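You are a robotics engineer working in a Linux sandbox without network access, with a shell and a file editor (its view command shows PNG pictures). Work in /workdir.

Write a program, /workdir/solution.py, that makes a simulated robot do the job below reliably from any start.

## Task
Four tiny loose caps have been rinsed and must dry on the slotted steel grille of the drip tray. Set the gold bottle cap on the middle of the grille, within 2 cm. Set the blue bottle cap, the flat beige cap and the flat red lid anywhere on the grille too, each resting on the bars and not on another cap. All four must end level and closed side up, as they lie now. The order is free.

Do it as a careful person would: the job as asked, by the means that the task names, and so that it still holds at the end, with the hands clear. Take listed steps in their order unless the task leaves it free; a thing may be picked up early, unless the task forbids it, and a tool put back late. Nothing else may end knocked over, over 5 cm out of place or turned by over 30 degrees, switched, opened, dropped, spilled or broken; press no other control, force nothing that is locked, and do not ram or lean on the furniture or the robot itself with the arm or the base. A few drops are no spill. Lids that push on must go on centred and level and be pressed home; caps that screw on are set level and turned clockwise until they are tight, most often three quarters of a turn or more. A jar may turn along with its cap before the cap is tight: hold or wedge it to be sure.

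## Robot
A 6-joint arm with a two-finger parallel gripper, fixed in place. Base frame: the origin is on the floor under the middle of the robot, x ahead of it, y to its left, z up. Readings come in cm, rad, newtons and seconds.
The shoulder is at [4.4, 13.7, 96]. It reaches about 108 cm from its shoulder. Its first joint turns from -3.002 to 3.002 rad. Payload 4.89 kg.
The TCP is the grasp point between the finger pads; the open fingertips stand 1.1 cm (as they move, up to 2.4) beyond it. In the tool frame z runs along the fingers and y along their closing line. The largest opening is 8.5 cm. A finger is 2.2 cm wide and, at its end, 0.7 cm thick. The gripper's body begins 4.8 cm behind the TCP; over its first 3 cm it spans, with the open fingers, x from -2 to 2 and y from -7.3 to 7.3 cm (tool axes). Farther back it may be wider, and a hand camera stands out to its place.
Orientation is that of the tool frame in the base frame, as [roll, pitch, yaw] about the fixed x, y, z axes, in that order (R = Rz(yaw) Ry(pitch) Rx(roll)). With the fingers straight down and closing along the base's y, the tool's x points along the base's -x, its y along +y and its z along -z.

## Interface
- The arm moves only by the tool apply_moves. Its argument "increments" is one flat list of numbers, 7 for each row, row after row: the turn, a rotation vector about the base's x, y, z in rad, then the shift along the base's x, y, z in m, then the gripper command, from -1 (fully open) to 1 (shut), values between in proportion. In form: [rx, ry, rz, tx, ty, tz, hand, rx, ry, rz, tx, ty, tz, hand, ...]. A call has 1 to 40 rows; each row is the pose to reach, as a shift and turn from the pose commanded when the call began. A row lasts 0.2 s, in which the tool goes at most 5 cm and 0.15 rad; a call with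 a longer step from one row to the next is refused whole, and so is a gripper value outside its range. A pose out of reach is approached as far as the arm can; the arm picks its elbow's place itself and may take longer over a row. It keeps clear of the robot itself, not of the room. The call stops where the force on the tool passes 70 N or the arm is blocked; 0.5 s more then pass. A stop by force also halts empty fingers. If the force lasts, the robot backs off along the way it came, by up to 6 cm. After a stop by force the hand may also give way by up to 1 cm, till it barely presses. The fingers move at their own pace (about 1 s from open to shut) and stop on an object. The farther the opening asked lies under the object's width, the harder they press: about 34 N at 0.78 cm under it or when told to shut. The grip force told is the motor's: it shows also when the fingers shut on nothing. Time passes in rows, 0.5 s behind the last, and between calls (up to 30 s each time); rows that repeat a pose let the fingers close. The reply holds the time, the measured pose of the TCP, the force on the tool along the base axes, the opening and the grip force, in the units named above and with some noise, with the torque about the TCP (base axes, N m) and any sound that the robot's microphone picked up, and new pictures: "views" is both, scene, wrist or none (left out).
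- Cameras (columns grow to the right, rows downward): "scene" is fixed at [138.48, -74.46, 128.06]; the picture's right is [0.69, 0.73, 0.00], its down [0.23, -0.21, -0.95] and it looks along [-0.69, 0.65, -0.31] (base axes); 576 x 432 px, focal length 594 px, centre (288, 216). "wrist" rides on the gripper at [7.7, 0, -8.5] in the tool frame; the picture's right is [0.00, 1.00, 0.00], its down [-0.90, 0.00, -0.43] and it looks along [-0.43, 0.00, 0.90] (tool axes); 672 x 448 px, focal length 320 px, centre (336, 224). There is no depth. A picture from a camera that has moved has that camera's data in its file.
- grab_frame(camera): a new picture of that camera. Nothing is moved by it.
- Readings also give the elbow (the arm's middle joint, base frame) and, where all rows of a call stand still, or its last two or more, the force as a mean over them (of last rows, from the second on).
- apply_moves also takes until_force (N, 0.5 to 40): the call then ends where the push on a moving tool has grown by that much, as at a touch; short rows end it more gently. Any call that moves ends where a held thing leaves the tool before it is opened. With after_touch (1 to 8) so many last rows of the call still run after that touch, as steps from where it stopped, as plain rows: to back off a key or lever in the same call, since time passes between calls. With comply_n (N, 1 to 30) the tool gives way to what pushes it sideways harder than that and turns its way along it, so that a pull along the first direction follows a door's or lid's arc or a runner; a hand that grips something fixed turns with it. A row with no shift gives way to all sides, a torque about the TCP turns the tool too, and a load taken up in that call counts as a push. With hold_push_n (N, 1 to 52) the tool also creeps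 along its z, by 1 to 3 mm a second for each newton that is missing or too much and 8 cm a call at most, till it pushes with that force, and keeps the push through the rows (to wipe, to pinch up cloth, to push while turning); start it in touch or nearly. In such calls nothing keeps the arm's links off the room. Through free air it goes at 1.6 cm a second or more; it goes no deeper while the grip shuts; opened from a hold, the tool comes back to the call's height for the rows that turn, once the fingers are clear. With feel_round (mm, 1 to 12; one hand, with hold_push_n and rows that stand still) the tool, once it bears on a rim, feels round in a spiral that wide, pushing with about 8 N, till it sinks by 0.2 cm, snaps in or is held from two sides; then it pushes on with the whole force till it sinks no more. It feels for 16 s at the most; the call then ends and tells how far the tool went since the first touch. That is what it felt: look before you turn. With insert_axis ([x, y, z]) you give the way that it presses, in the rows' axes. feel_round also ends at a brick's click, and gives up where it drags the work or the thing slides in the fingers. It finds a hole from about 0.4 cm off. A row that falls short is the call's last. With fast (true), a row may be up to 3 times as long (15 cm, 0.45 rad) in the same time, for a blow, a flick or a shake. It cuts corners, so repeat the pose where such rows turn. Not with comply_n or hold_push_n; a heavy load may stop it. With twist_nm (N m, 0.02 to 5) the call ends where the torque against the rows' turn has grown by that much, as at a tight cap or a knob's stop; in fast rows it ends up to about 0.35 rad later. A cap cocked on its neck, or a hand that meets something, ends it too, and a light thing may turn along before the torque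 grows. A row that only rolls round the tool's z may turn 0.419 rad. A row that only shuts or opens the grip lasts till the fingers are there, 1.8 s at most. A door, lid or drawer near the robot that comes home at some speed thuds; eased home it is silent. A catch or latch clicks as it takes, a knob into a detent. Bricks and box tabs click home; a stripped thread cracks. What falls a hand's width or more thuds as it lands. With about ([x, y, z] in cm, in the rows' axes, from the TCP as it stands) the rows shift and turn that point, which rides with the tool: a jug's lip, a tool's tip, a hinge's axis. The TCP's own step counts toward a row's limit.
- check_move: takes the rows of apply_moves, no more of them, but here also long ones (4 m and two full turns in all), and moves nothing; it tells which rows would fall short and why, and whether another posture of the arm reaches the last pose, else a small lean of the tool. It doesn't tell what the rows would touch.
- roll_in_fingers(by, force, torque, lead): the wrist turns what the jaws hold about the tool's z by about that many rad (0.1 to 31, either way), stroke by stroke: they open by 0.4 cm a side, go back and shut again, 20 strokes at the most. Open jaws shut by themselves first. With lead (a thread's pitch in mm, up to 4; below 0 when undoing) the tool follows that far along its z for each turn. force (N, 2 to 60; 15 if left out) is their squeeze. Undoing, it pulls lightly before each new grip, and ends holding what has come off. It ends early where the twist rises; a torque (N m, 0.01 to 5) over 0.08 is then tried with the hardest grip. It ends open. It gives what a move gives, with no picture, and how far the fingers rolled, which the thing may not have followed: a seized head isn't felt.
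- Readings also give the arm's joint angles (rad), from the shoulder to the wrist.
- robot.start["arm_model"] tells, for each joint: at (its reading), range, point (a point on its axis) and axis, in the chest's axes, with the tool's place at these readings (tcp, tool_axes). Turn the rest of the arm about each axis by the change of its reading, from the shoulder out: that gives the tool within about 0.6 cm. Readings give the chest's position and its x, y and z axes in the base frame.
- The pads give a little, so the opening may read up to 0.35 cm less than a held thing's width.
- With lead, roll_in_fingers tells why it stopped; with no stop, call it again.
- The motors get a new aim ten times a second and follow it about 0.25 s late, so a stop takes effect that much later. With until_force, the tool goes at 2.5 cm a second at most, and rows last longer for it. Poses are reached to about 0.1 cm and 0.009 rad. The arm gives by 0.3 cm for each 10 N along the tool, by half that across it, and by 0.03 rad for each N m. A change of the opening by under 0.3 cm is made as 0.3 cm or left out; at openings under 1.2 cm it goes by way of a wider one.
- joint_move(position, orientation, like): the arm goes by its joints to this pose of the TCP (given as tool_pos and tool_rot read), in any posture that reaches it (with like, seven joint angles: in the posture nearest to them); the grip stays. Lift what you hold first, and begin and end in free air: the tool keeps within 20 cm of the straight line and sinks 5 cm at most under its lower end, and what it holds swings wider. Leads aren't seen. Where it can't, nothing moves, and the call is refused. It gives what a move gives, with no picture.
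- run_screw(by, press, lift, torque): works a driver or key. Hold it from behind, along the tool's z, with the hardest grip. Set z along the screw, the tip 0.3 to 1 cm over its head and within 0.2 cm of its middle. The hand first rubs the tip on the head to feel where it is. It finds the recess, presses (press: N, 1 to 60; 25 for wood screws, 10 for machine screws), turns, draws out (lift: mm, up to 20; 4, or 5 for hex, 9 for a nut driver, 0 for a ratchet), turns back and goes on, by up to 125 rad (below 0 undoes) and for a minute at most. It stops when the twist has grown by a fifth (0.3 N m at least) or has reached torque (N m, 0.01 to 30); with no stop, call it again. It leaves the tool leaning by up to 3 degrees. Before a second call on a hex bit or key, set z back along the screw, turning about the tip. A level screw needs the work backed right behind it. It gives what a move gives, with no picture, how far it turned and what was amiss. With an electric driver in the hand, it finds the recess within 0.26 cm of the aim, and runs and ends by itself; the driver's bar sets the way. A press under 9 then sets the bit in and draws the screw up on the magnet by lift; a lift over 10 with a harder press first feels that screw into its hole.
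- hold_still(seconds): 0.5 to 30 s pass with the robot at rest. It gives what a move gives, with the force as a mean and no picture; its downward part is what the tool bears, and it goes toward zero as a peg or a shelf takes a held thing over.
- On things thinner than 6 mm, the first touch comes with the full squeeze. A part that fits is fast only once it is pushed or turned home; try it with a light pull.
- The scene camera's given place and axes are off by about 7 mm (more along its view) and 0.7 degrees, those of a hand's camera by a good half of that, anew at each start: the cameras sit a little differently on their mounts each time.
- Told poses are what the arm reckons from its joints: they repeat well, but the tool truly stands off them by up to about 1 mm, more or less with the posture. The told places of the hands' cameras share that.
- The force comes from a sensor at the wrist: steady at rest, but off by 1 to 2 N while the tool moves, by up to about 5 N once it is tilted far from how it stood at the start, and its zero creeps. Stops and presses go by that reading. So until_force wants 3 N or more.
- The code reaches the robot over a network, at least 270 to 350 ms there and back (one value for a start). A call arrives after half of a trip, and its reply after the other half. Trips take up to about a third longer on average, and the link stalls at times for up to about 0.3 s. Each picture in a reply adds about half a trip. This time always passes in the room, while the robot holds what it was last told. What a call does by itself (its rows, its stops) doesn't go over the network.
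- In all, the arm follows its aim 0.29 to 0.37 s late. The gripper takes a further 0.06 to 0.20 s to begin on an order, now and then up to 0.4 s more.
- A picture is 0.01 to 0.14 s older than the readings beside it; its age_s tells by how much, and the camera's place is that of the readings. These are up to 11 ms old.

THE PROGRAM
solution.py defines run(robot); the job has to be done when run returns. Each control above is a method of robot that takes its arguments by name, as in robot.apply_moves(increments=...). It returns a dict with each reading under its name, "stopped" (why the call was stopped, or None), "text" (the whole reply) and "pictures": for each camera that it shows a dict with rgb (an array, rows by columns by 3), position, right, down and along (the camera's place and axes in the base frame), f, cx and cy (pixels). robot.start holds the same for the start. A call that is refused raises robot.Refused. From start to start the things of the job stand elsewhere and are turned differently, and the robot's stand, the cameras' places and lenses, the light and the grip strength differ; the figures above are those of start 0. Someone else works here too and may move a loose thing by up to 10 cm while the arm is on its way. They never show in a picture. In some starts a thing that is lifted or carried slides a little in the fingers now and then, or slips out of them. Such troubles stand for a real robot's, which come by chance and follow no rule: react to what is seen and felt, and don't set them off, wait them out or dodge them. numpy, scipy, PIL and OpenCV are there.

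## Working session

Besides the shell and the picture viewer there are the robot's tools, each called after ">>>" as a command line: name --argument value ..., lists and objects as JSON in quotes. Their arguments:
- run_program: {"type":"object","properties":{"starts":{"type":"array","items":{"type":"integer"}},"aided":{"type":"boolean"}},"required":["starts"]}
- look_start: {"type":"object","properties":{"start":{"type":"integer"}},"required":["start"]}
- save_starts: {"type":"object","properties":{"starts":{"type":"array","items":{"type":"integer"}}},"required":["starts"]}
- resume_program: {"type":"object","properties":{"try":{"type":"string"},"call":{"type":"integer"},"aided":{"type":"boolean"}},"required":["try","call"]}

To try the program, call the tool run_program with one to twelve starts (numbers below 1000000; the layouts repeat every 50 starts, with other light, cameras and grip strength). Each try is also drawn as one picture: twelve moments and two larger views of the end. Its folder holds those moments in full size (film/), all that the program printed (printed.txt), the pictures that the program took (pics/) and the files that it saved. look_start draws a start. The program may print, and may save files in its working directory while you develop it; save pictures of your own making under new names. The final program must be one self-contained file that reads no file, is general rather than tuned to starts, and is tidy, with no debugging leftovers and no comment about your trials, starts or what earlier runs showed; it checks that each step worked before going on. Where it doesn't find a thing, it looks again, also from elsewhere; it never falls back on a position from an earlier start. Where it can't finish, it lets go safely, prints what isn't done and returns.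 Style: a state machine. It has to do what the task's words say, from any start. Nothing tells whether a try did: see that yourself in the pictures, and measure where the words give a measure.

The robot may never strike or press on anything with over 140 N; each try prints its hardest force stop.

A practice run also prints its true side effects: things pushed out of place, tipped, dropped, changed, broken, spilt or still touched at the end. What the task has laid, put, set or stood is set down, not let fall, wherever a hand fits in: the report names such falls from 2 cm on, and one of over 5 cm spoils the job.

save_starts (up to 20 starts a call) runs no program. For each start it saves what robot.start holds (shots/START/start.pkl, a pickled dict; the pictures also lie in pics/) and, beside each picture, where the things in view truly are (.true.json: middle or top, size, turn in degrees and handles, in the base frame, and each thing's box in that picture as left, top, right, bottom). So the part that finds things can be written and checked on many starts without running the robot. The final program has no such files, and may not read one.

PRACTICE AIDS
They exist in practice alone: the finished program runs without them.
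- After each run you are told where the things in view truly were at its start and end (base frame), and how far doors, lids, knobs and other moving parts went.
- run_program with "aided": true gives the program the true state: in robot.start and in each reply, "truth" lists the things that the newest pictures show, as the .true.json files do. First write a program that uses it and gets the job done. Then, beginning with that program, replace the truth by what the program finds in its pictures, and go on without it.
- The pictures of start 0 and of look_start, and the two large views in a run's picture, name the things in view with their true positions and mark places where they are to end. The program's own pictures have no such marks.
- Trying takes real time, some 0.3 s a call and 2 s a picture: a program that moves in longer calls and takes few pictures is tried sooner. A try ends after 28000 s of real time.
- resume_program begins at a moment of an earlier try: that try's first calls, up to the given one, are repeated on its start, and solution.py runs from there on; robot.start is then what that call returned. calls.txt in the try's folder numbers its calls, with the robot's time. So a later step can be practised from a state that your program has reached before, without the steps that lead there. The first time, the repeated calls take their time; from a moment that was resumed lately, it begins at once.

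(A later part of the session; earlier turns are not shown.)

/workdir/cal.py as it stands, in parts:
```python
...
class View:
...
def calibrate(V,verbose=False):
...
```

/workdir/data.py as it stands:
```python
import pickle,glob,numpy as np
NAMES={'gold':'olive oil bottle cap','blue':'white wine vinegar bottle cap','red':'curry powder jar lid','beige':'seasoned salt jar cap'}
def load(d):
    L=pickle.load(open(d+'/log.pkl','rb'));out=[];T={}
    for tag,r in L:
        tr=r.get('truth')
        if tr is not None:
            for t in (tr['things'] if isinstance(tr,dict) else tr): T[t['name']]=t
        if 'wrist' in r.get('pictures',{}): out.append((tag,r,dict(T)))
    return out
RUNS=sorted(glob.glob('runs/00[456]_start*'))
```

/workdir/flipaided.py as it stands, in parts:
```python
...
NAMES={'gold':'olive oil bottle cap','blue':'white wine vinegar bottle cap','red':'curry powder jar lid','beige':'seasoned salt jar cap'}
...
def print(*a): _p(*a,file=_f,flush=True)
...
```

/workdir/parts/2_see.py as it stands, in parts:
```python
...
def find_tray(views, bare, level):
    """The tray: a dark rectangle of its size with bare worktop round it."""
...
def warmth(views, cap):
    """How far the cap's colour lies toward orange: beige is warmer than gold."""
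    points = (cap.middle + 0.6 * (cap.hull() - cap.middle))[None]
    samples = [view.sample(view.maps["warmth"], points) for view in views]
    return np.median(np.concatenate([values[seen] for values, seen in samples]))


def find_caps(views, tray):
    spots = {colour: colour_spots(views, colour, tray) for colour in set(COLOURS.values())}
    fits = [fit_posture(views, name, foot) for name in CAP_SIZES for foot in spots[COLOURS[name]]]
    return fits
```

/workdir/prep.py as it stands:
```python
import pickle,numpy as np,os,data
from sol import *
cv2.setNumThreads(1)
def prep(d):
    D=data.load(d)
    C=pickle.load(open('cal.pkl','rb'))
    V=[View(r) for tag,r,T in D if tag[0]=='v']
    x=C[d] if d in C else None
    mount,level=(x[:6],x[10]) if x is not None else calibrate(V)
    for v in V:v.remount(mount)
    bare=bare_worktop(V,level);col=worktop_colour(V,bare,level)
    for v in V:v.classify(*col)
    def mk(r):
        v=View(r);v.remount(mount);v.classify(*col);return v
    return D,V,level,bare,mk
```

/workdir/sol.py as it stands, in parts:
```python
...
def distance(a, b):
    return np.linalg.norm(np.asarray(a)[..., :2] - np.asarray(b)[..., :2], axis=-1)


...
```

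>>> run_program --starts '[19,26,18,24,15,10,27,28,29]' --aided true

```text
start 19: the program ran to its end; ended at 22 s after 6 calls; force stops 0; side effects: none; picture: runs/008_start19/film.png
truly, at the start (base frame, cm): olive oil bottle cap middle [66.0, 12.0, 94.1], turned -90.0 degrees; drip tray middle [84.8, -2.6, 94.8], turned 102.0 degrees; seasoned salt jar cap middle [66.0, -27.0, 93.6], turned -90.0 degrees; white wine vinegar bottle cap middle [66.0, -14.0, 94.0], turned -90.0 degrees; curry powder jar lid middle [66.0, -1.0, 93.7], turned -90.0 degrees
truly, at the end (base frame, cm): olive oil bottle cap middle [66.0, 12.0, 94.1], turned -90.0 degrees; drip tray middle [84.8, -2.6, 94.8], turned 102.0 degrees; seasoned salt jar cap middle [66.0, -27.0, 93.6], turned -90.0 degrees; white wine vinegar bottle cap middle [66.0, -14.0, 94.0], turned -90.0 degrees; curry powder jar lid middle [66.0, -1.0, 93.7], turned -90.0 degrees; stone ground mustard bottle cap middle [102.7, 26.0, 108.6], turned -92.0 degrees; stone ground mustard bottle middle [102.7, 26.0, 101.1], turned -92.0 degrees; curry powder jar middle [112.5, 3.6, 98.5], turned 28.0 degrees; dijon mustard bottle cap middle [102.8, 33.5, 104.5], turned -89.0 degrees; turmeric jar lid middle [113.8, 22.9, 104.2], turned -122.0 degrees; dijon mustard bottle middle [102.8, 33.5, 99.1], turned -89.0 degrees; turmeric jar middle [113.8, 22.9, 98.8], turned -122.0 degrees; seasoned salt jar middle [78.8, 38.4, 96.5], turned -102.0 degrees

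start 26: the program ran to its end; ended at 21 s after 6 calls; force stops 0; side effects: none; picture: runs/008_start26/film.png
truly, at the start (base frame, cm): olive oil bottle cap middle [66.0, 7.0, 94.1], turned -90.0 degrees; drip tray middle [91.8, -17.1, 94.8], turned -51.0 degrees; seasoned salt jar cap middle [66.0, -32.0, 93.6], turned -90.0 degrees; white wine vinegar bottle cap middle [66.0, -19.0, 94.0], turned -90.0 degrees; curry powder jar lid middle [66.0, -6.0, 93.7], turned -90.0 degrees
truly, at the end (base frame, cm): olive oil bottle cap middle [66.0, 7.0, 94.1], turned -90.0 degrees; drip tray middle [91.8, -17.1, 94.8], turned -51.0 degrees; seasoned salt jar cap middle [66.0, -32.0, 93.6], turned -90.0 degrees; white wine vinegar bottle cap middle [66.0, -19.0, 94.0], turned -90.0 degrees; curry powder jar lid middle [66.0, -6.0, 93.7], turned -90.0 degrees; stone ground mustard bottle cap middle [102.7, 21.0, 108.6], turned -92.0 degrees; stone ground mustard bottle middle [102.7, 21.0, 101.1], turned -92.0 degrees; dijon mustard bottle cap middle [102.8, 28.4, 104.5], turned -89.0 degrees; turmeric jar lid middle [113.8, 17.9, 104.2], turned -122.0 degrees; curry powder jar middle [92.0, 32.7, 98.5], turned -51.0 degrees; dijon mustard bottle middle [102.8, 28.4, 99.1], turned -89.0 degrees; cajun seasoning jar lid middle [102.8, 34.9, 102.7], turned -90.0 degrees; turmeric jar middle [113.8, 17.9, 98.8], turned -122.0 degrees; pepper grinder cap middle [115.8, 28.4, 103.7], turned -90.0 degrees; cajun seasoning jar middle [102.8, 34.9, 98.0], turned -90.0 degrees

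start 18: the program ran to its end; ended at 21 s after 6 calls; force stops 0; side effects: none; picture: runs/008_start18/film.png
truly, at the start (base frame, cm): olive oil bottle cap middle [71.0, 17.0, 94.1], turned -90.0 degrees; drip tray middle [97.5, -5.7, 94.8], turned -87.0 degrees; seasoned salt jar cap middle [71.0, -22.0, 93.6], turned -90.0 degrees; white wine vinegar bottle cap middle [71.0, -9.0, 94.0], turned -90.0 degrees; curry powder jar lid middle [71.0, 4.0, 93.7], turned -90.0 degrees
truly, at the end (base frame, cm): olive oil bottle cap middle [71.0, 17.0, 94.1], turned -90.0 degrees; drip tray middle [97.5, -5.7, 94.8], turned -87.0 degrees; seasoned salt jar cap middle [71.0, -22.0, 93.6], turned -90.0 degrees; white wine vinegar bottle cap middle [71.0, -9.0, 94.0], turned -90.0 degrees; curry powder jar lid middle [71.0, 4.0, 93.7], turned -90.0 degrees; stone ground mustard bottle cap middle [107.7, 31.0, 108.6], turned -92.0 degrees; curry powder jar middle [94.7, 31.7, 98.5], turned -165.0 degrees; stone ground mustard bottle middle [107.7, 31.0, 101.1], turned -92.0 degrees

start 24: the program ran to its end; ended at 20 s after 6 calls; force stops 0; side effects: none; picture: runs/008_start24/film.png
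truly, at the start (base frame, cm): olive oil bottle cap middle [71.0, 17.0, 94.1], turned -90.0 degrees; drip tray middle [108.5, -5.2, 94.8], turned 41.0 degrees; seasoned salt jar cap middle [71.0, -22.0, 93.6], turned -90.0 degrees; white wine vinegar bottle cap middle [71.0, -9.0, 94.0], turned -90.0 degrees; curry powder jar lid middle [71.0, 4.0, 93.7], turned -90.0 degrees; seasoned salt jar middle [81.0, 37.7, 96.5], turned -77.0 degrees; curry powder jar middle [94.1, 32.5, 98.5], turned 108.0 degrees
truly, at the end (base frame, cm): olive oil bottle cap middle [71.0, 17.0, 94.1], turned -90.0 degrees; drip tray middle [108.5, -5.2, 94.8], turned 41.0 degrees; seasoned salt jar cap middle [71.0, -22.0, 93.6], turned -90.0 degrees; white wine vinegar bottle cap middle [71.0, -9.0, 94.0], turned -90.0 degrees; curry powder jar lid middle [71.0, 4.0, 93.7], turned -90.0 degrees; stone ground mustard bottle cap middle [107.7, 31.0, 108.6], turned -92.0 degrees; curry powder jar middle [94.1, 32.5, 98.5], turned 108.0 degrees; stone ground mustard bottle middle [107.7, 31.0, 101.1], turned -92.0 degrees; seasoned salt jar middle [81.0, 37.7, 96.5], turned -77.0 degrees

start 15: the program ran to its end; ended at 21 s after 6 calls; force stops 0; side effects: none; picture: runs/008_start15/film.png
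truly, at the start (base frame, cm): olive oil bottle cap middle [71.0, 12.0, 94.1], turned -90.0 degrees; drip tray middle [103.4, -13.6, 94.8], turned -20.0 degrees; seasoned salt jar cap middle [71.0, -27.0, 93.6], turned -90.0 degrees; white wine vinegar bottle cap middle [71.0, -14.0, 94.0], turned -90.0 degrees; curry powder jar lid middle [71.0, -1.0, 93.7], turned -90.0 degrees
truly, at the end (base frame, cm): olive oil bottle cap middle [71.0, 12.0, 94.1], turned -90.0 degrees; drip tray middle [103.4, -13.6, 94.8], turned -20.0 degrees; seasoned salt jar cap middle [71.0, -27.0, 93.6], turned -90.0 degrees; white wine vinegar bottle cap middle [71.0, -14.0, 94.0], turned -90.0 degrees; curry powder jar lid middle [71.0, -1.0, 93.7], turned -90.0 degrees; stone ground mustard bottle cap middle [107.7, 26.0, 108.6], turned -92.0 degrees; stone ground mustard bottle middle [107.7, 26.0, 101.1], turned -92.0 degrees; dijon mustard bottle cap middle [107.8, 33.5, 104.5], turned -89.0 degrees; turmeric jar lid middle [118.8, 22.9, 104.2], turned -122.0 degrees

start 10: the program ran to its end; ended at 21 s after 6 calls; force stops 0; side effects: none; picture: runs/008_start10/film.png
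truly, at the start (base frame, cm): olive oil bottle cap middle [66.0, 17.0, 94.1], turned -90.0 degrees; drip tray middle [87.3, 2.8, 94.8], turned 83.0 degrees; seasoned salt jar cap middle [66.0, -22.0, 93.6], turned -90.0 degrees; white wine vinegar bottle cap middle [66.0, -9.0, 94.0], turned -90.0 degrees; curry powder jar lid middle [66.0, 4.0, 93.7], turned -90.0 degrees
truly, at the end (base frame, cm): olive oil bottle cap middle [66.0, 17.0, 94.1], turned -90.0 degrees; drip tray middle [87.3, 2.8, 94.8], turned 83.0 degrees; seasoned salt jar cap middle [66.0, -22.0, 93.6], turned -90.0 degrees; white wine vinegar bottle cap middle [66.0, -9.0, 94.0], turned -90.0 degrees; curry powder jar lid middle [66.0, 4.0, 93.7], turned -90.0 degrees; curry powder jar middle [107.9, 6.9, 98.5], turned -76.0 degrees; stone ground mustard bottle cap middle [102.7, 31.0, 108.6], turned -92.0 degrees; stone ground mustard bottle middle [102.7, 31.0, 101.1], turned -92.0 degrees; turmeric jar lid middle [113.8, 27.9, 104.2], turned -122.0 degrees; dijon mustard bottle cap middle [102.8, 38.5, 104.5], turned -89.0 degrees

start 27: the program ran to its end; ended at 20 s after 6 calls; force stops 0; side effects: none; picture: runs/008_start27/film.png
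truly, at the start (base frame, cm): olive oil bottle cap middle [66.0, 17.0, 94.1], turned -90.0 degrees; drip tray middle [104.3, -7.3, 94.8], turned -39.0 degrees; seasoned salt jar cap middle [66.0, -22.0, 93.6], turned -90.0 degrees; white wine vinegar bottle cap middle [66.0, -9.0, 94.0], turned -90.0 degrees; curry powder jar lid middle [66.0, 4.0, 93.7], turned -90.0 degrees
truly, at the end (base frame, cm): olive oil bottle cap middle [66.0, 17.0, 94.1], turned -90.0 degrees; drip tray middle [104.3, -7.3, 94.8], turned -39.0 degrees; seasoned salt jar cap middle [66.0, -22.0, 93.6], turned -90.0 degrees; white wine vinegar bottle cap middle [66.0, -9.0, 94.0], turned -90.0 degrees; curry powder jar lid middle [66.0, 4.0, 93.7], turned -90.0 degrees; seasoned salt jar middle [93.5, 19.6, 96.5], turned -62.0 degrees; stone ground mustard bottle cap middle [102.7, 31.0, 108.6], turned -92.0 degrees; stone ground mustard bottle middle [102.7, 31.0, 101.1], turned -92.0 degrees; turmeric jar lid middle [113.8, 27.9, 104.2], turned -122.0 degrees; dijon mustard bottle cap middle [102.8, 38.5, 104.5], turned -89.0 degrees

start 28: the program ran to its end; ended at 21 s after 6 calls; force stops 0; side effects: none; picture: runs/008_start28/film.png
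truly, at the start (base frame, cm): olive oil bottle cap middle [66.0, 12.0, 94.1], turned -90.0 degrees; drip tray middle [95.3, -9.4, 94.8], turned -44.0 degrees; seasoned salt jar cap middle [66.0, -27.0, 93.6], turned -90.0 degrees; white wine vinegar bottle cap middle [66.0, -14.0, 94.0], turned -90.0 degrees; curry powder jar lid middle [66.0, -1.0, 93.7], turned -90.0 degrees
truly, at the end (base frame, cm): olive oil bottle cap middle [66.0, 12.0, 94.1], turned -90.0 degrees; drip tray middle [95.3, -9.4, 94.8], turned -44.0 degrees; seasoned salt jar cap middle [66.0, -27.0, 93.6], turned -90.0 degrees; white wine vinegar bottle cap middle [66.0, -14.0, 94.0], turned -90.0 degrees; curry powder jar lid middle [66.0, -1.0, 93.7], turned -90.0 degrees; seasoned salt jar middle [89.5, 15.8, 96.5], turned 99.0 degrees; stone ground mustard bottle cap middle [102.7, 26.0, 108.6], turned -92.0 degrees; stone ground mustard bottle middle [102.7, 26.0, 101.1], turned -92.0 degrees; dijon mustard bottle cap middle [102.8, 33.4, 104.5], turned -89.0 degrees; turmeric jar lid middle [113.8, 22.9, 104.2], turned -122.0 degrees; dijon mustard bottle middle [102.8, 33.4, 99.1], turned -89.0 degrees; turmeric jar middle [113.8, 22.9, 98.8], turned -122.0 degrees

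start 29: the program ran to its end; ended at 20 s after 6 calls; force stops 0; side effects: none; picture: runs/008_start29/film.png
truly, at the start (base frame, cm): olive oil bottle cap middle [61.0, 7.0, 94.1], turned -90.0 degrees; drip tray middle [97.0, -12.8, 94.8], turned -9.0 degrees; seasoned salt jar cap middle [61.0, -32.0, 93.6], turned -90.0 degrees; white wine vinegar bottle cap middle [61.0, -19.0, 94.0], turned -90.0 degrees; curry powder jar lid middle [61.0, -6.0, 93.7], turned -90.0 degrees; seasoned salt jar middle [80.1, 23.2, 96.5], turned 150.0 degrees
truly, at the end (base frame, cm): olive oil bottle cap middle [61.0, 7.0, 94.1], turned -90.0 degrees; drip tray middle [97.0, -12.8, 94.8], turned -9.0 degrees; seasoned salt jar cap middle [61.0, -32.0, 93.6], turned -90.0 degrees; white wine vinegar bottle cap middle [61.0, -19.0, 94.0], turned -90.0 degrees; curry powder jar lid middle [61.0, -6.0, 93.7], turned -90.0 degrees; stone ground mustard bottle cap middle [97.7, 21.0, 108.6], turned -92.0 degrees; stone ground mustard bottle middle [97.7, 21.0, 101.1], turned -92.0 degrees; dijon mustard bottle cap middle [97.8, 28.4, 104.5], turned -89.0 degrees; turmeric jar lid middle [108.8, 17.9, 104.2], turned -122.0 degrees; seasoned salt jar middle [80.1, 23.2, 96.5], turned 150.0 degrees; dijon mustard bottle middle [97.8, 28.4, 99.1], turned -89.0 degrees; turmeric jar middle [108.8, 17.9, 98.8], turned -122.0 degrees; curry powder jar middle [104.5, 25.4, 98.5], turned 88.0 degrees; cajun seasoning jar lid middle [97.8, 34.9, 102.7], turned -90.0 degrees; pepper grinder cap middle [110.8, 28.4, 103.7], turned -90.0 degrees; grinder head middle [110.8, 28.4, 102.2], turned to -0.0 degrees (shut 0.0, open 360.0)
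truly, parts that move: grinder head turns from 0 (shut) to 360 (open) degrees: -0 at the start, -0 to -0 on the way, -0 at the end
```

```bash
cd /workdir; cat > t3.py <<'E'
import cal,data,numpy as np,glob,pickle
C=pickle.load(open('cal.pkl','rb'))
for d in sorted(glob.glob('runs/008*')):
    D=data.load(d);print(d,end=' ')
    C[d]=cal.calibrate([cal.View(r) for t,r,T in D if t[0]=='v'],True)
pickle.dump(C,open('cal.pkl','wb'))
E
python t3.py
```

```text
runs/008_start10 [0.17 0.28 0.57] [ 0.07  0.12 -0.17] z 93.3 [-0.     -0.      0.     -0.9662] 92.861 3812 med 0.11
runs/008_start15 [ 0.04 -0.03  0.55] [ 0.01 -0.13  0.06] z 93.51 [0. 0. 0. 0.] 92.928 4672 med 0.11
runs/008_start18 [-0.26 -0.49  0.36] [ 0.13  0.13 -0.22] z 93.68 [-0.  0.  0. -0.] 92.886 3991 med 0.21
runs/008_start19 [-0.16 -0.05 -1.05] [ 0.14  0.27 -0.09] z 91.79 [-0.     -0.      0.     -1.0312] 92.878 3496 med 0.16
runs/008_start24 [-0.39  0.13 -0.02] [0.21 0.57 0.37] z 92.89 [-0. -0. -0. -0.] 92.834 4505 med 0.15
runs/008_start26 [0.14 0.6  0.41] [-0.07 -0.27 -0.13] z 92.78 [0. 0. 0. 0.] 93.081 4502 med 0.1
runs/008_start27 [-0.08 -0.08  0.89] [0.01 0.09 0.01] z 93.85 [-0. -0.  0. -0.] 92.902 4436 med 0.16
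runs/008_start28 [-0.04 -0.47  0.55] [ 0.08 -0.06 -0.36] z 93.55 [-0.      0.      0.8851 -0.    ] 92.806 3619 med 0.2
runs/008_start29 [-0.1  -0.01  0.45] [ 0.33 -0.11  0.35] z 93.42 [ 0. -0. -0. -0.] 92.894 4080 med 0.14
```

```bash
cd /workdir; cat > t1.py <<'E'
from prep import *
import time,glob,sys
from multiprocessing import Pool
def one(d):
    D,V,level,bare,mk=prep(d);T=D[6][2];t=time.time()
    tray=find_tray(V,bare,level)
    V=V[2:]
    F=find_caps(V,tray)
    rec=[]
    for c in F:
        who=[n for n in data.NAMES if distance(c.foot,T[data.NAMES[n]]['centre'])<1.5]
        who=who[0] if who else None
        e=c.foot[:2]-T[data.NAMES[who]]['centre'][:2] if who else c.foot[:2]
        rec.append((d,c.name,who,e.round(2),round(c.score,2),c.axis,warmth(V,c)))
    return time.time()-t,rec
if __name__=='__main__':
    R=Pool(2).map(one,data.RUNS+sorted(glob.glob('runs/008*')))
    print(np.mean([r[0] for r in R]))
    rec=[x for _,r in R for x in r];pickle.dump(rec,open('rec.pkl','wb'))
    for n in data.NAMES:
        for who in list(data.NAMES)+[None]:
            q=[x for x in rec if x[1]==n and x[2]==who]
            if q: print(n,'on',who,len(q),'score',np.percentile([x[4] for x in q],[0,10,50,100]).round(2),'warm',np.percentile([x[6] for x in q],[0,50,100]).round(2),'side',sum(x[5] is not None for x in q),'err',np.abs([x[3] for x in q]).max(0).round(2))
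    for x in rec:
        if x[2] is None and x[4]>.35: print(x)
E
time python t1.py
```

```text
2.7695579727490744
gold on gold 30 score [0.52 0.62 0.76 0.87] warm [-0.12  0.11  0.19] side 0 err [0.22 0.25]
gold on beige 13 score [0.6  0.61 0.63 0.71] warm [0.29 0.37 0.43] side 0 err [0.29 0.31]
gold on None 163 score [0.05 0.18 0.32 0.62] warm [-0.51  0.47  0.85] side 86 err [130.04  51.23]
blue on blue 13 score [0.81 0.82 0.86 0.91] warm [-0.61 -0.57 -0.56] side 0 err [0.23 0.2 ]
blue on None 1 score [0.19 0.19 0.19 0.19] warm [-0.31 -0.31 -0.31] side 1 err [86.73 44.09]
red on red 35 score [0.75 0.79 0.87 0.9 ] warm [0.36 0.48 0.52] side 0 err [0.15 0.2 ]
red on None 19 score [0.11 0.15 0.24 0.4 ] warm [0.1  0.35 0.66] side 15 err [131.43  36.49]
beige on gold 30 score [0.39 0.48 0.56 0.65] warm [-0.12  0.11  0.19] side 0 err [0.2 0.4]
beige on beige 13 score [0.81 0.82 0.85 0.88] warm [0.29 0.36 0.44] side 0 err [0.13 0.21]
beige on None 163 score [0.1  0.19 0.38 0.6 ] warm [-0.56  0.47  0.84] side 104 err [130.11  51.16]
('runs/004_start0', 'gold', None, array([107.49,  20.19]), np.float64(0.42), np.float64(0.370044575425133), np.float32(0.34197518))
('runs/004_start0', 'gold', None, array([118.91,  18.33]), np.float64(0.46), None, np.float32(0.7365577))
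('runs/004_start0', 'beige', None, array([107.51,  19.68]), np.float64(0.4), np.float64(1.6668811413007047), np.float32(0.37219816))
('runs/004_start0', 'beige', None, array([112.13,  30.63]), np.float64(0.38), np.float64(2.004543009320299), np.float32(0.24483906))
('runs/004_start0', 'beige', None, array([119.14,  18.51]), np.float64(0.43), None, np.float32(0.71177757))
('runs/004_start17', 'gold', None, array([118.82,  28.01]), np.float64(0.53), None, np.float32(0.7867301))
('runs/004_start17', 'beige', None, array([118.21,  27.28]), np.float64(0.47), np.float64(1.5960893622484291), np.float32(0.7818083))
('runs/004_start20', 'gold', None, array([118.94,  28.16]), np.float64(0.51), None, np.float32(0.8142967))
('runs/004_start20', 'beige', None, array([90.22, 21.38]), np.float64(0.4), np.float64(2.980756502258316), np.float32(0.5624477))
('runs/004_start20', 'beige', None, array([118.33,  27.37]), np.float64(0.48), np.float64(1.555541206726569), np.float32(0.82575405))
('runs/005_start1', 'gold', None, array([107.54,  29.87]), np.float64(0.48), np.float64(0.6577733495274501), np.float32(0.39455777))
('runs/005_start1', 'gold', None, array([118.89,  28.12]), np.float64(0.51), None, np.float32(0.76134634))
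('runs/005_start1', 'beige', None, array([119.57,   7.45]), np.float64(0.44), np.float64(0.08937932590498038), np.float32(0.73427725))
('runs/005_start1', 'beige', None, array([107.7 ,  29.31]), np.float64(0.59), np.float64(2.067446743385605), np.float32(0.40862286))
('runs/005_start1', 'beige', None, array([119.11,  28.37]), np.float64(0.44), None, np.float32(0.7328395))
('runs/005_start10', 'gold', None, array([113.91,  28.36]), np.float64(0.62), None, np.float32(0.7346754))
('runs/005_start10', 'beige', None, array([113.31,  27.6 ]), np.float64(0.55), np.float64(1.6635164722510147), np.float32(0.7533089))
('runs/005_start10', 'beige', None, array([117.4 ,  29.58]), np.float64(0.41), np.float64(2.23175925500341), np.float32(0.5658815))
('runs/005_start11', 'gold', None, array([90.13, 48.87]), np.float64(0.48), np.float64(2.2980187343351233), np.float32(0.5475596))
('runs/005_start11', 'gold', None, array([113.92,  28.07]), np.float64(0.62), None, np.float32(0.791414))
('runs/005_start11', 'beige', None, array([88.19, 18.93]), np.float64(0.41), np.float64(1.2047571191145956), np.float32(0.6255858))
('runs/005_start11', 'beige', None, array([90.07, 48.61]), np.float64(0.52), np.float64(4.06087361160292), np.float32(0.53670615))
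('runs/005_start11', 'beige', None, array([113.31,  27.34]), np.float64(0.53), np.float64(0.9094589078118758), np.float32(0.7645668))
('runs/005_start12', 'gold', None, array([113.83,  28.1 ]), np.float64(0.56), None, np.float32(0.7962635))
('runs/005_start12', 'beige', None, array([113.17,  27.44]), np.float64(0.53), np.float64(0.8455272983830016), np.float32(0.7607903))
('runs/005_start2', 'gold', None, array([107.66,  10.6 ]), np.float64(0.43), None, np.float32(0.19100364))
('runs/005_start2', 'gold', None, array([102.69,  25.27]), np.float64(0.54), None, np.float32(0.4525897))
('runs/005_start2', 'gold', None, array([113.76,  23.01]), np.float64(0.39), None, np.float32(0.75589895))
('runs/005_start2', 'beige', None, array([107.14,   9.78]), np.float64(0.46), np.float64(0.810570085287183), np.float32(0.1827887))
('runs/005_start2', 'beige', None, array([102.51,  24.3 ]), np.float64(0.56), np.float64(1.9755500035368398), np.float32(0.46109948))
('runs/005_start2', 'beige', None, array([125.52,  32.9 ]), np.float64(0.38), np.float64(0.6656643959017394), np.float32(0.23605642))
('runs/005_start2', 'beige', None, array([113.95,  23.24]), np.float64(0.39), None, np.float32(0.74570805))
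('runs/005_start3', 'gold', None, array([113.81,  28.02]), np.float64(0.5), None, np.float32(0.80677205))
('runs/005_start3', 'beige', None, array([113.25,  27.45]), np.float64(0.49), np.float64(0.8857851408646074), np.float32(0.7744314))
('runs/005_start4', 'gold', None, array([126.62,  34.26]), np.float64(0.5), np.float64(2.218292785071598), np.float32(0.26417202))
('runs/005_start4', 'gold', None, array([102.48,  24.79]), np.float64(0.47), np.float64(0.32350061010418263), np.float32(0.39944255))
('runs/005_start4', 'gold', None, array([113.9,  23. ]), np.float64(0.47), None, np.float32(0.757488))
('runs/005_start4', 'beige', None, array([126.4 ,  33.94]), np.float64(0.47), np.float64(1.8400214060628315), np.float32(0.27203012))
('runs/005_start4', 'beige', None, array([102.68,  24.31]), np.float64(0.54), np.float64(2.07393537344378), np.float32(0.42980278))
('runs/005_start4', 'beige', None, array([114.12,  23.23]), np.float64(0.45), None, np.float32(0.74448824))
('runs/005_start5', 'gold', None, array([97.55, 24.62]), np.float64(0.5), np.float64(0.34407984679895837), np.float32(0.4307212))
('runs/005_start5', 'gold', None, array([108.87,  22.81]), np.float64(0.48), None, np.float32(0.74818015))
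('runs/005_start5', 'beige', None, array([97.27, 24.4 ]), np.float64(0.47), np.float64(0.5923031946239121), np.float32(0.4167588))
('runs/005_start5', 'beige', None, array([109.03,  23.08]), np.float64(0.44), None, np.float32(0.72918445))
('runs/005_start6', 'gold', None, array([102.68,  25.29]), np.float64(0.53), None, np.float32(0.46001643))
('runs/005_start6', 'gold', None, array([113.73,  23.05]), np.float64(0.44), None, np.float32(0.79987085))
('runs/005_start6', 'beige', None, array([102.47,  24.37]), np.float64(0.59), np.float64(1.9787139218629448), np.float32(0.45781806))
('runs/005_start6', 'beige', None, array([113.92,  23.31]), np.float64(0.45), None, np.float32(0.7667481))
('runs/005_start7', 'gold', None, array([97.69, 25.41]), np.float64(0.51), None, np.float32(0.43298846))
('runs/005_start7', 'gold', None, array([79.78, 20.38]), np.float64(0.41), np.float64(1.6430200596662656), np.float32(0.4951206))
('runs/005_start7', 'gold', None, array([108.72,  23.11]), np.float64(0.48), None, np.float32(0.7378261))
('runs/005_start7', 'beige', None, array([97.11, 24.65]), np.float64(0.5), np.float64(0.5593808008215692), np.float32(0.3868236))
('runs/005_start7', 'beige', None, array([79.25, 20.73]), np.float64(0.56), np.float64(0.10297931851950418), np.float32(0.4916107))
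('runs/005_start7', 'beige', None, array([108.89,  23.39]), np.float64(0.45), None, np.float32(0.7213609))
('runs/005_start8', 'gold', None, array([111.51,  14.84]), np.float64(0.45), np.float64(0.5305345002224002), np.float32(0.182574))
('runs/005_start8', 'gold', None, array([102.88,  25.24]), np.float64(0.53), None, np.float32(0.46610773))
('runs/005_start8', 'gold', None, array([126.51,  34.31]), np.float64(0.46), np.float64(2.2825316493124284), np.float32(0.27250132))
('runs/005_start8', 'beige', None, array([111.18,  14.73]), np.float64(0.52), np.float64(0.4789643493353569), np.float32(0.1806187))
('runs/005_start8', 'beige', None, array([102.73,  24.28]), np.float64(0.55), np.float64(2.0073878075899905), np.float32(0.4657452))
('runs/005_start8', 'beige', None, array([112.98,  22.56]), np.float64(0.38), np.float64(-0.10885013638683055), np.float32(0.77094674))
('runs/005_start8', 'beige', None, array([125.72,  34.31]), np.float64(0.48), np.float64(2.204321609636957), np.float32(0.24561946))
('runs/005_start9', 'gold', None, array([107.68,  24.95]), np.float64(0.51), np.float64(0.4716646660097138), np.float32(0.4243943))
('runs/005_start9', 'gold', None, array([118.93,  23.08]), np.float64(0.45), None, np.float32(0.8102312))
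('runs/005_start9', 'beige', None, array([107.73,  24.37]), np.float64(0.5), np.float64(1.9748371712931843), np.float32(0.44648546))
('runs/005_start9', 'beige', None, array([100.64,   2.89]), np.float64(0.42), np.float64(-0.28827312310543085), np.float32(0.14584702))
('runs/005_start9', 'beige', None, array([119.16,  23.31]), np.float64(0.45), None, np.float32(0.779787))
('runs/006_start13', 'gold', None, array([102.66,  25.41]), np.float64(0.52), None, np.float32(0.46738505))
('runs/006_start13', 'gold', None, array([83.14, 22.97]), np.float64(0.47), None, np.float32(0.613973))
('runs/006_start13', 'gold', None, array([113.78,  23.14]), np.float64(0.43), None, np.float32(0.7781121))
('runs/006_start13', 'beige', None, array([102.47,  24.42]), np.float64(0.57), np.float64(1.9966095285864705), np.float32(0.46050254))
('runs/006_start13', 'beige', None, array([83.22, 23.32]), np.float64(0.53), None, np.float32(0.6128814))
('runs/006_start13', 'beige', None, array([113.96,  23.45]), np.float64(0.44), None, np.float32(0.77213883))
('runs/006_start14', 'gold', None, array([107.36,  19.85]), np.float64(0.45), np.float64(1.6258826452432502), np.float32(0.36216646))
('runs/006_start14', 'gold', None, array([118.98,  18.18]), np.float64(0.47), None, np.float32(0.73190355))
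('runs/006_start14', 'beige', None, array([107.51,  19.32]), np.float64(0.45), np.float64(1.7974328221954532), np.float32(0.3894807))
('runs/006_start14', 'beige', None, array([119.22,  18.38]), np.float64(0.42), None, np.float32(0.70964146))
('runs/006_start14', 'beige', None, array([101.27,  21.31]), np.float64(0.38), None, np.float32(0.6699702))
('runs/006_start15', 'gold', None, array([107.43,  24.82]), np.float64(0.51), np.float64(1.6565163421108025), np.float32(0.46894127))
('runs/006_start15', 'gold', None, array([118.4,  22.4]), np.float64(0.44), np.float64(1.7565766846282962), np.float32(0.8009672))
('runs/006_start15', 'red', None, array([126.85,  31.56]), np.float64(0.36), np.float64(-0.9338307666980135), np.float32(0.4875267))
('runs/006_start15', 'beige', None, array([107.49,  24.5 ]), np.float64(0.49), np.float64(1.53675970256214), np.float32(0.491504))
('runs/006_start15', 'beige', None, array([119.2 ,  23.26]), np.float64(0.41), None, np.float32(0.8010014))
('runs/006_start15', 'beige', None, array([130.11,  31.04]), np.float64(0.6), np.float64(2.3029347444349115), np.float32(0.34256363))
('runs/006_start16', 'gold', None, array([89.33, 47.8 ]), np.float64(0.43), None, np.float32(0.55912614))
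('runs/006_start16', 'gold', None, array([102.89,  20.16]), np.float64(0.39), None, np.float32(0.42741618))
('runs/006_start16', 'gold', None, array([113.44,  17.29]), np.float64(0.49), np.float64(1.8872662532500026), np.float32(0.72713053))
('runs/006_start16', 'red', None, array([131.43,  35.97]), np.float64(0.4), None, np.float32(0.6263168))
('runs/006_start16', 'beige', None, array([88.56, 47.19]), np.float64(0.47), np.float64(3.3692590035790415), np.float32(0.525521))
('runs/006_start16', 'beige', None, array([102.66,  19.27]), np.float64(0.47), np.float64(1.9085384258643283), np.float32(0.44540775))
('runs/006_start16', 'beige', None, array([126.29,  27.43]), np.float64(0.38), np.float64(2.546360015785985), np.float32(0.31514376))
('runs/006_start16', 'beige', None, array([113.45,  17.18]), np.float64(0.47), np.float64(1.5039897007945553), np.float32(0.7420672))
('runs/006_start18', 'gold', None, array([118.54,  27.72]), np.float64(0.51), np.float64(0.6032064648519628), np.float32(0.82765985))
('runs/006_start18', 'beige', None, array([94.57, 32.25]), np.float64(0.41), None, np.float32(0.6300708))
('runs/006_start18', 'beige', None, array([119.07,  28.49]), np.float64(0.43), None, np.float32(0.7897356))
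('runs/006_start19', 'gold', None, array([102.03,  25.28]), np.float64(0.5), np.float64(0.47417480353747743), np.float32(0.41068214))
('runs/006_start19', 'gold', None, array([111.61,   3.55]), np.float64(0.39), np.float64(0.1250394607540571), np.float32(0.6986564))
('runs/006_start19', 'gold', None, array([113.48,  23.55]), np.float64(0.45), None, np.float32(0.7651695))
('runs/006_start19', 'red', None, array([130.53,  36.49]), np.float64(0.38), None, np.float32(0.5043336))
('runs/006_start19', 'beige', None, array([102.16,  24.75]), np.float64(0.56), np.float64(1.9751900380151022), np.float32(0.43485633))
('runs/006_start19', 'beige', None, array([113.68,  23.78]), np.float64(0.43), None, np.float32(0.7290628))
('runs/006_start21', 'gold', None, array([102.45,  19.77]), np.float64(0.44), np.float64(1.7160389673236671), np.float32(0.38132334))
('runs/006_start21', 'gold', None, array([107.  ,  27.33]), np.float64(0.43), np.float64(2.603563794231071), np.float32(0.4883421))
('runs/006_start21', 'gold', None, array([113.87,  18.03]), np.float64(0.48), None, np.float32(0.7037939))
('runs/006_start21', 'beige', None, array([102.65,  19.28]), np.float64(0.48), np.float64(1.959930582734628), np.float32(0.40377396))
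('runs/006_start21', 'beige', None, array([113.33,  17.22]), np.float64(0.47), np.float64(1.4952626849667388), np.float32(0.71459115))
('runs/006_start22', 'gold', None, array([107.4 ,  24.94]), np.float64(0.5), np.float64(1.62467880069057), np.float32(0.4146977))
('runs/006_start22', 'gold', None, array([118.41,  22.55]), np.float64(0.46), np.float64(1.869420904319854), np.float32(0.76743174))
('runs/006_start22', 'beige', None, array([107.68,  24.33]), np.float64(0.48), np.float64(2.0204999242618404), np.float32(0.44809902))
('runs/006_start22', 'beige', None, array([116.68,  14.17]), np.float64(0.4), np.float64(-0.1617090857296597), np.float32(0.7338184))
('runs/006_start22', 'beige', None, array([119.2 ,  23.39]), np.float64(0.42), None, np.float32(0.735098))
('runs/006_start22', 'beige', None, array([129.77,  30.9 ]), np.float64(0.47), np.float64(-0.703600143092147), np.float32(0.27555937))
('runs/006_start23', 'gold', None, array([102.81,  25.49]), np.float64(0.48), None, np.float32(0.39764002))
('runs/006_start23', 'gold', None, array([109.15,  11.67]), np.float64(0.39), np.float64(-0.150070145968831), np.float32(0.55179))
('runs/006_start23', 'gold', None, array([113.9 ,  23.32]), np.float64(0.38), None, np.float32(0.7413795))
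('runs/006_start23', 'beige', None, array([126.33,  34.13]), np.float64(0.48), np.float64(1.829096839346612), np.float32(0.271513))
('runs/006_start23', 'beige', None, array([102.63,  24.52]), np.float64(0.55), np.float64(2.0542619938216786), np.float32(0.4137711))
('runs/006_start23', 'beige', None, array([108.79,  11.81]), np.float64(0.43), np.float64(-0.1772137580714414), np.float32(0.57475865))
('runs/006_start23', 'beige', None, array([113.44,  22.52]), np.float64(0.4), np.float64(1.6724505383365773), np.float32(0.7703811))
('runs/006_start24', 'gold', None, array([118.93,  28.05]), np.float64(0.52), None, np.float32(0.80371046))
('runs/006_start24', 'beige', None, array([94.5 , 31.85]), np.float64(0.41), np.float64(2.3211680589000405), np.float32(0.4965328))
('runs/006_start24', 'beige', None, array([119.1 ,  28.35]), np.float64(0.49), None, np.float32(0.7935512))
('runs/006_start25', 'gold', None, array([102.37,  19.8 ]), np.float64(0.45), np.float64(1.7235752111388853), np.float32(0.38941407))
('runs/006_start25', 'gold', None, array([107.07,  27.67]), np.float64(0.39), np.float64(2.1827900964674694), np.float32(0.46162817))
('runs/006_start25', 'gold', None, array([113.84,  18.08]), np.float64(0.47), None, np.float32(0.7359568))
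('runs/006_start25', 'beige', None, array([102.62,  19.33]), np.float64(0.47), np.float64(1.9642824322576202), np.float32(0.42948297))
('runs/006_start25', 'beige', None, array([104.72,   2.45]), np.float64(0.41), np.float64(-0.0033200456906304146), np.float32(0.12109393))
('runs/006_start25', 'beige', None, array([106.93,  27.36]), np.float64(0.37), np.float64(2.974905353564595), np.float32(0.48681974))
('runs/006_start25', 'beige', None, array([113.34,  17.32]), np.float64(0.46), np.float64(1.55257218384776), np.float32(0.744254))
('runs/006_start26', 'gold', None, array([103.02,  20.44]), np.float64(0.4), None, np.float32(0.3857745))
('runs/006_start26', 'gold', None, array([107.49,  28.14]), np.float64(0.45), np.float64(2.6268483501831428), np.float32(0.45272306))
('runs/006_start26', 'gold', None, array([114.14,  18.27]), np.float64(0.48), None, np.float32(0.7550378))
('runs/006_start26', 'beige', None, array([102.86,  19.52]), np.float64(0.49), np.float64(2.0050617129342774), np.float32(0.40843192))
('runs/006_start26', 'beige', None, array([106.72,  26.84]), np.float64(0.37), np.float64(-0.022862328577535576), np.float32(0.4406812))
('runs/006_start26', 'beige', None, array([113.58,  17.53]), np.float64(0.45), np.float64(1.5423389537413354), np.float32(0.74395096))
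('runs/008_start10', 'beige', None, array([107.14,   6.8 ]), np.float64(0.36), np.float64(0.29889203344490484), np.float32(0.10511363))
('runs/008_start15', 'gold', None, array([107.33,  24.69]), np.float64(0.52), np.float64(1.6409125547714885), np.float32(0.43368042))
('runs/008_start15', 'gold', None, array([118.86,  22.91]), np.float64(0.45), None, np.float32(0.80473804))
('runs/008_start15', 'beige', None, array([107.54,  24.17]), np.float64(0.53), np.float64(1.8326037299014089), np.float32(0.46947676))
('runs/008_start15', 'beige', None, array([119.07,  23.17]), np.float64(0.48), None, np.float32(0.7806598))
('runs/008_start18', 'gold', None, array([118.38,  27.7 ]), np.float64(0.48), np.float64(0.5723427318914995), np.float32(0.8169892))
('runs/008_start18', 'beige', None, array([94.48, 32.14]), np.float64(0.43), None, np.float32(0.6631909))
('runs/008_start18', 'beige', None, array([119.12,  27.02]), np.float64(0.49), np.float64(2.1602943294865673), np.float32(0.6398823))
('runs/008_start19', 'gold', None, array([102.4 ,  24.91]), np.float64(0.54), np.float64(1.709985289912651), np.float32(0.37620685))
('runs/008_start19', 'gold', None, array([113.91,  23.15]), np.float64(0.45), None, np.float32(0.77202815))
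('runs/008_start19', 'beige', None, array([102.83,  25.64]), np.float64(0.45), None, np.float32(0.38597345))
('runs/008_start19', 'beige', None, array([114.12,  23.38]), np.float64(0.44), None, np.float32(0.7254251))
('runs/008_start24', 'gold', None, array([118.97,  27.92]), np.float64(0.53), None, np.float32(0.76376975))
('runs/008_start24', 'beige', None, array([119.07,  28.22]), np.float64(0.47), None, np.float32(0.7504875))
('runs/008_start26', 'gold', None, array([102.77,  20.22]), np.float64(0.4), None, np.float32(0.38778824))
('runs/008_start26', 'gold', None, array([113.28,  17.3 ]), np.float64(0.5), np.float64(1.8870363047406404), np.float32(0.73968065))
('runs/008_start26', 'beige', None, array([102.58,  19.3 ]), np.float64(0.48), np.float64(-1.118043499050856), np.float32(0.4029916))
('runs/008_start26', 'beige', None, array([126.48,  28.61]), np.float64(0.4), np.float64(-0.24579152524790976), np.float32(0.27356988))
('runs/008_start26', 'beige', None, array([91.03, 32.12]), np.float64(0.36), np.float64(0.6386758248397593), np.float32(0.094359234))
('runs/008_start26', 'beige', None, array([114.  ,  18.22]), np.float64(0.45), None, np.float32(0.73581266))
('runs/008_start28', 'gold', None, array([102.54,  24.86]), np.float64(0.48), np.float64(0.4880284308722082), np.float32(0.39361042))
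('runs/008_start28', 'gold', None, array([113.51,  22.51]), np.float64(0.44), np.float64(0.5270829915213457), np.float32(0.796204))
('runs/008_start28', 'beige', None, array([102.69,  24.39]), np.float64(0.57), np.float64(1.9508739279324536), np.float32(0.4189387))
('runs/008_start28', 'beige', None, array([114.02,  23.21]), np.float64(0.47), None, np.float32(0.7706637))
('runs/008_start29', 'gold', None, array([97.57, 19.88]), np.float64(0.39), np.float64(2.9824825555163077), np.float32(0.3238876))
('runs/008_start29', 'gold', None, array([108.46,  17.57]), np.float64(0.54), np.float64(2.096317607427669), np.float32(0.7166134))
('runs/008_start29', 'red', None, array([123.55,  29.11]), np.float64(0.38), np.float64(0.31179276416025015), np.float32(0.3938108))
('runs/008_start29', 'beige', None, array([88.24, 38.22]), np.float64(0.37), np.float64(5.082121902960476), np.float32(0.50142014))
('runs/008_start29', 'beige', None, array([97.7 , 19.61]), np.float64(0.45), np.float64(2.281451105252511), np.float32(0.3403719))
('runs/008_start29', 'beige', None, array([108.44,  17.37]), np.float64(0.49), np.float64(1.6523980009960422), np.float32(0.7022923))
('runs/008_start29', 'beige', None, array([102.64,  24.97]), np.float64(0.39), np.float64(0.044939890169229064), np.float32(0.5526378))
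real	1m8.223s
user	1m59.599s
sys	0m2.896s
```

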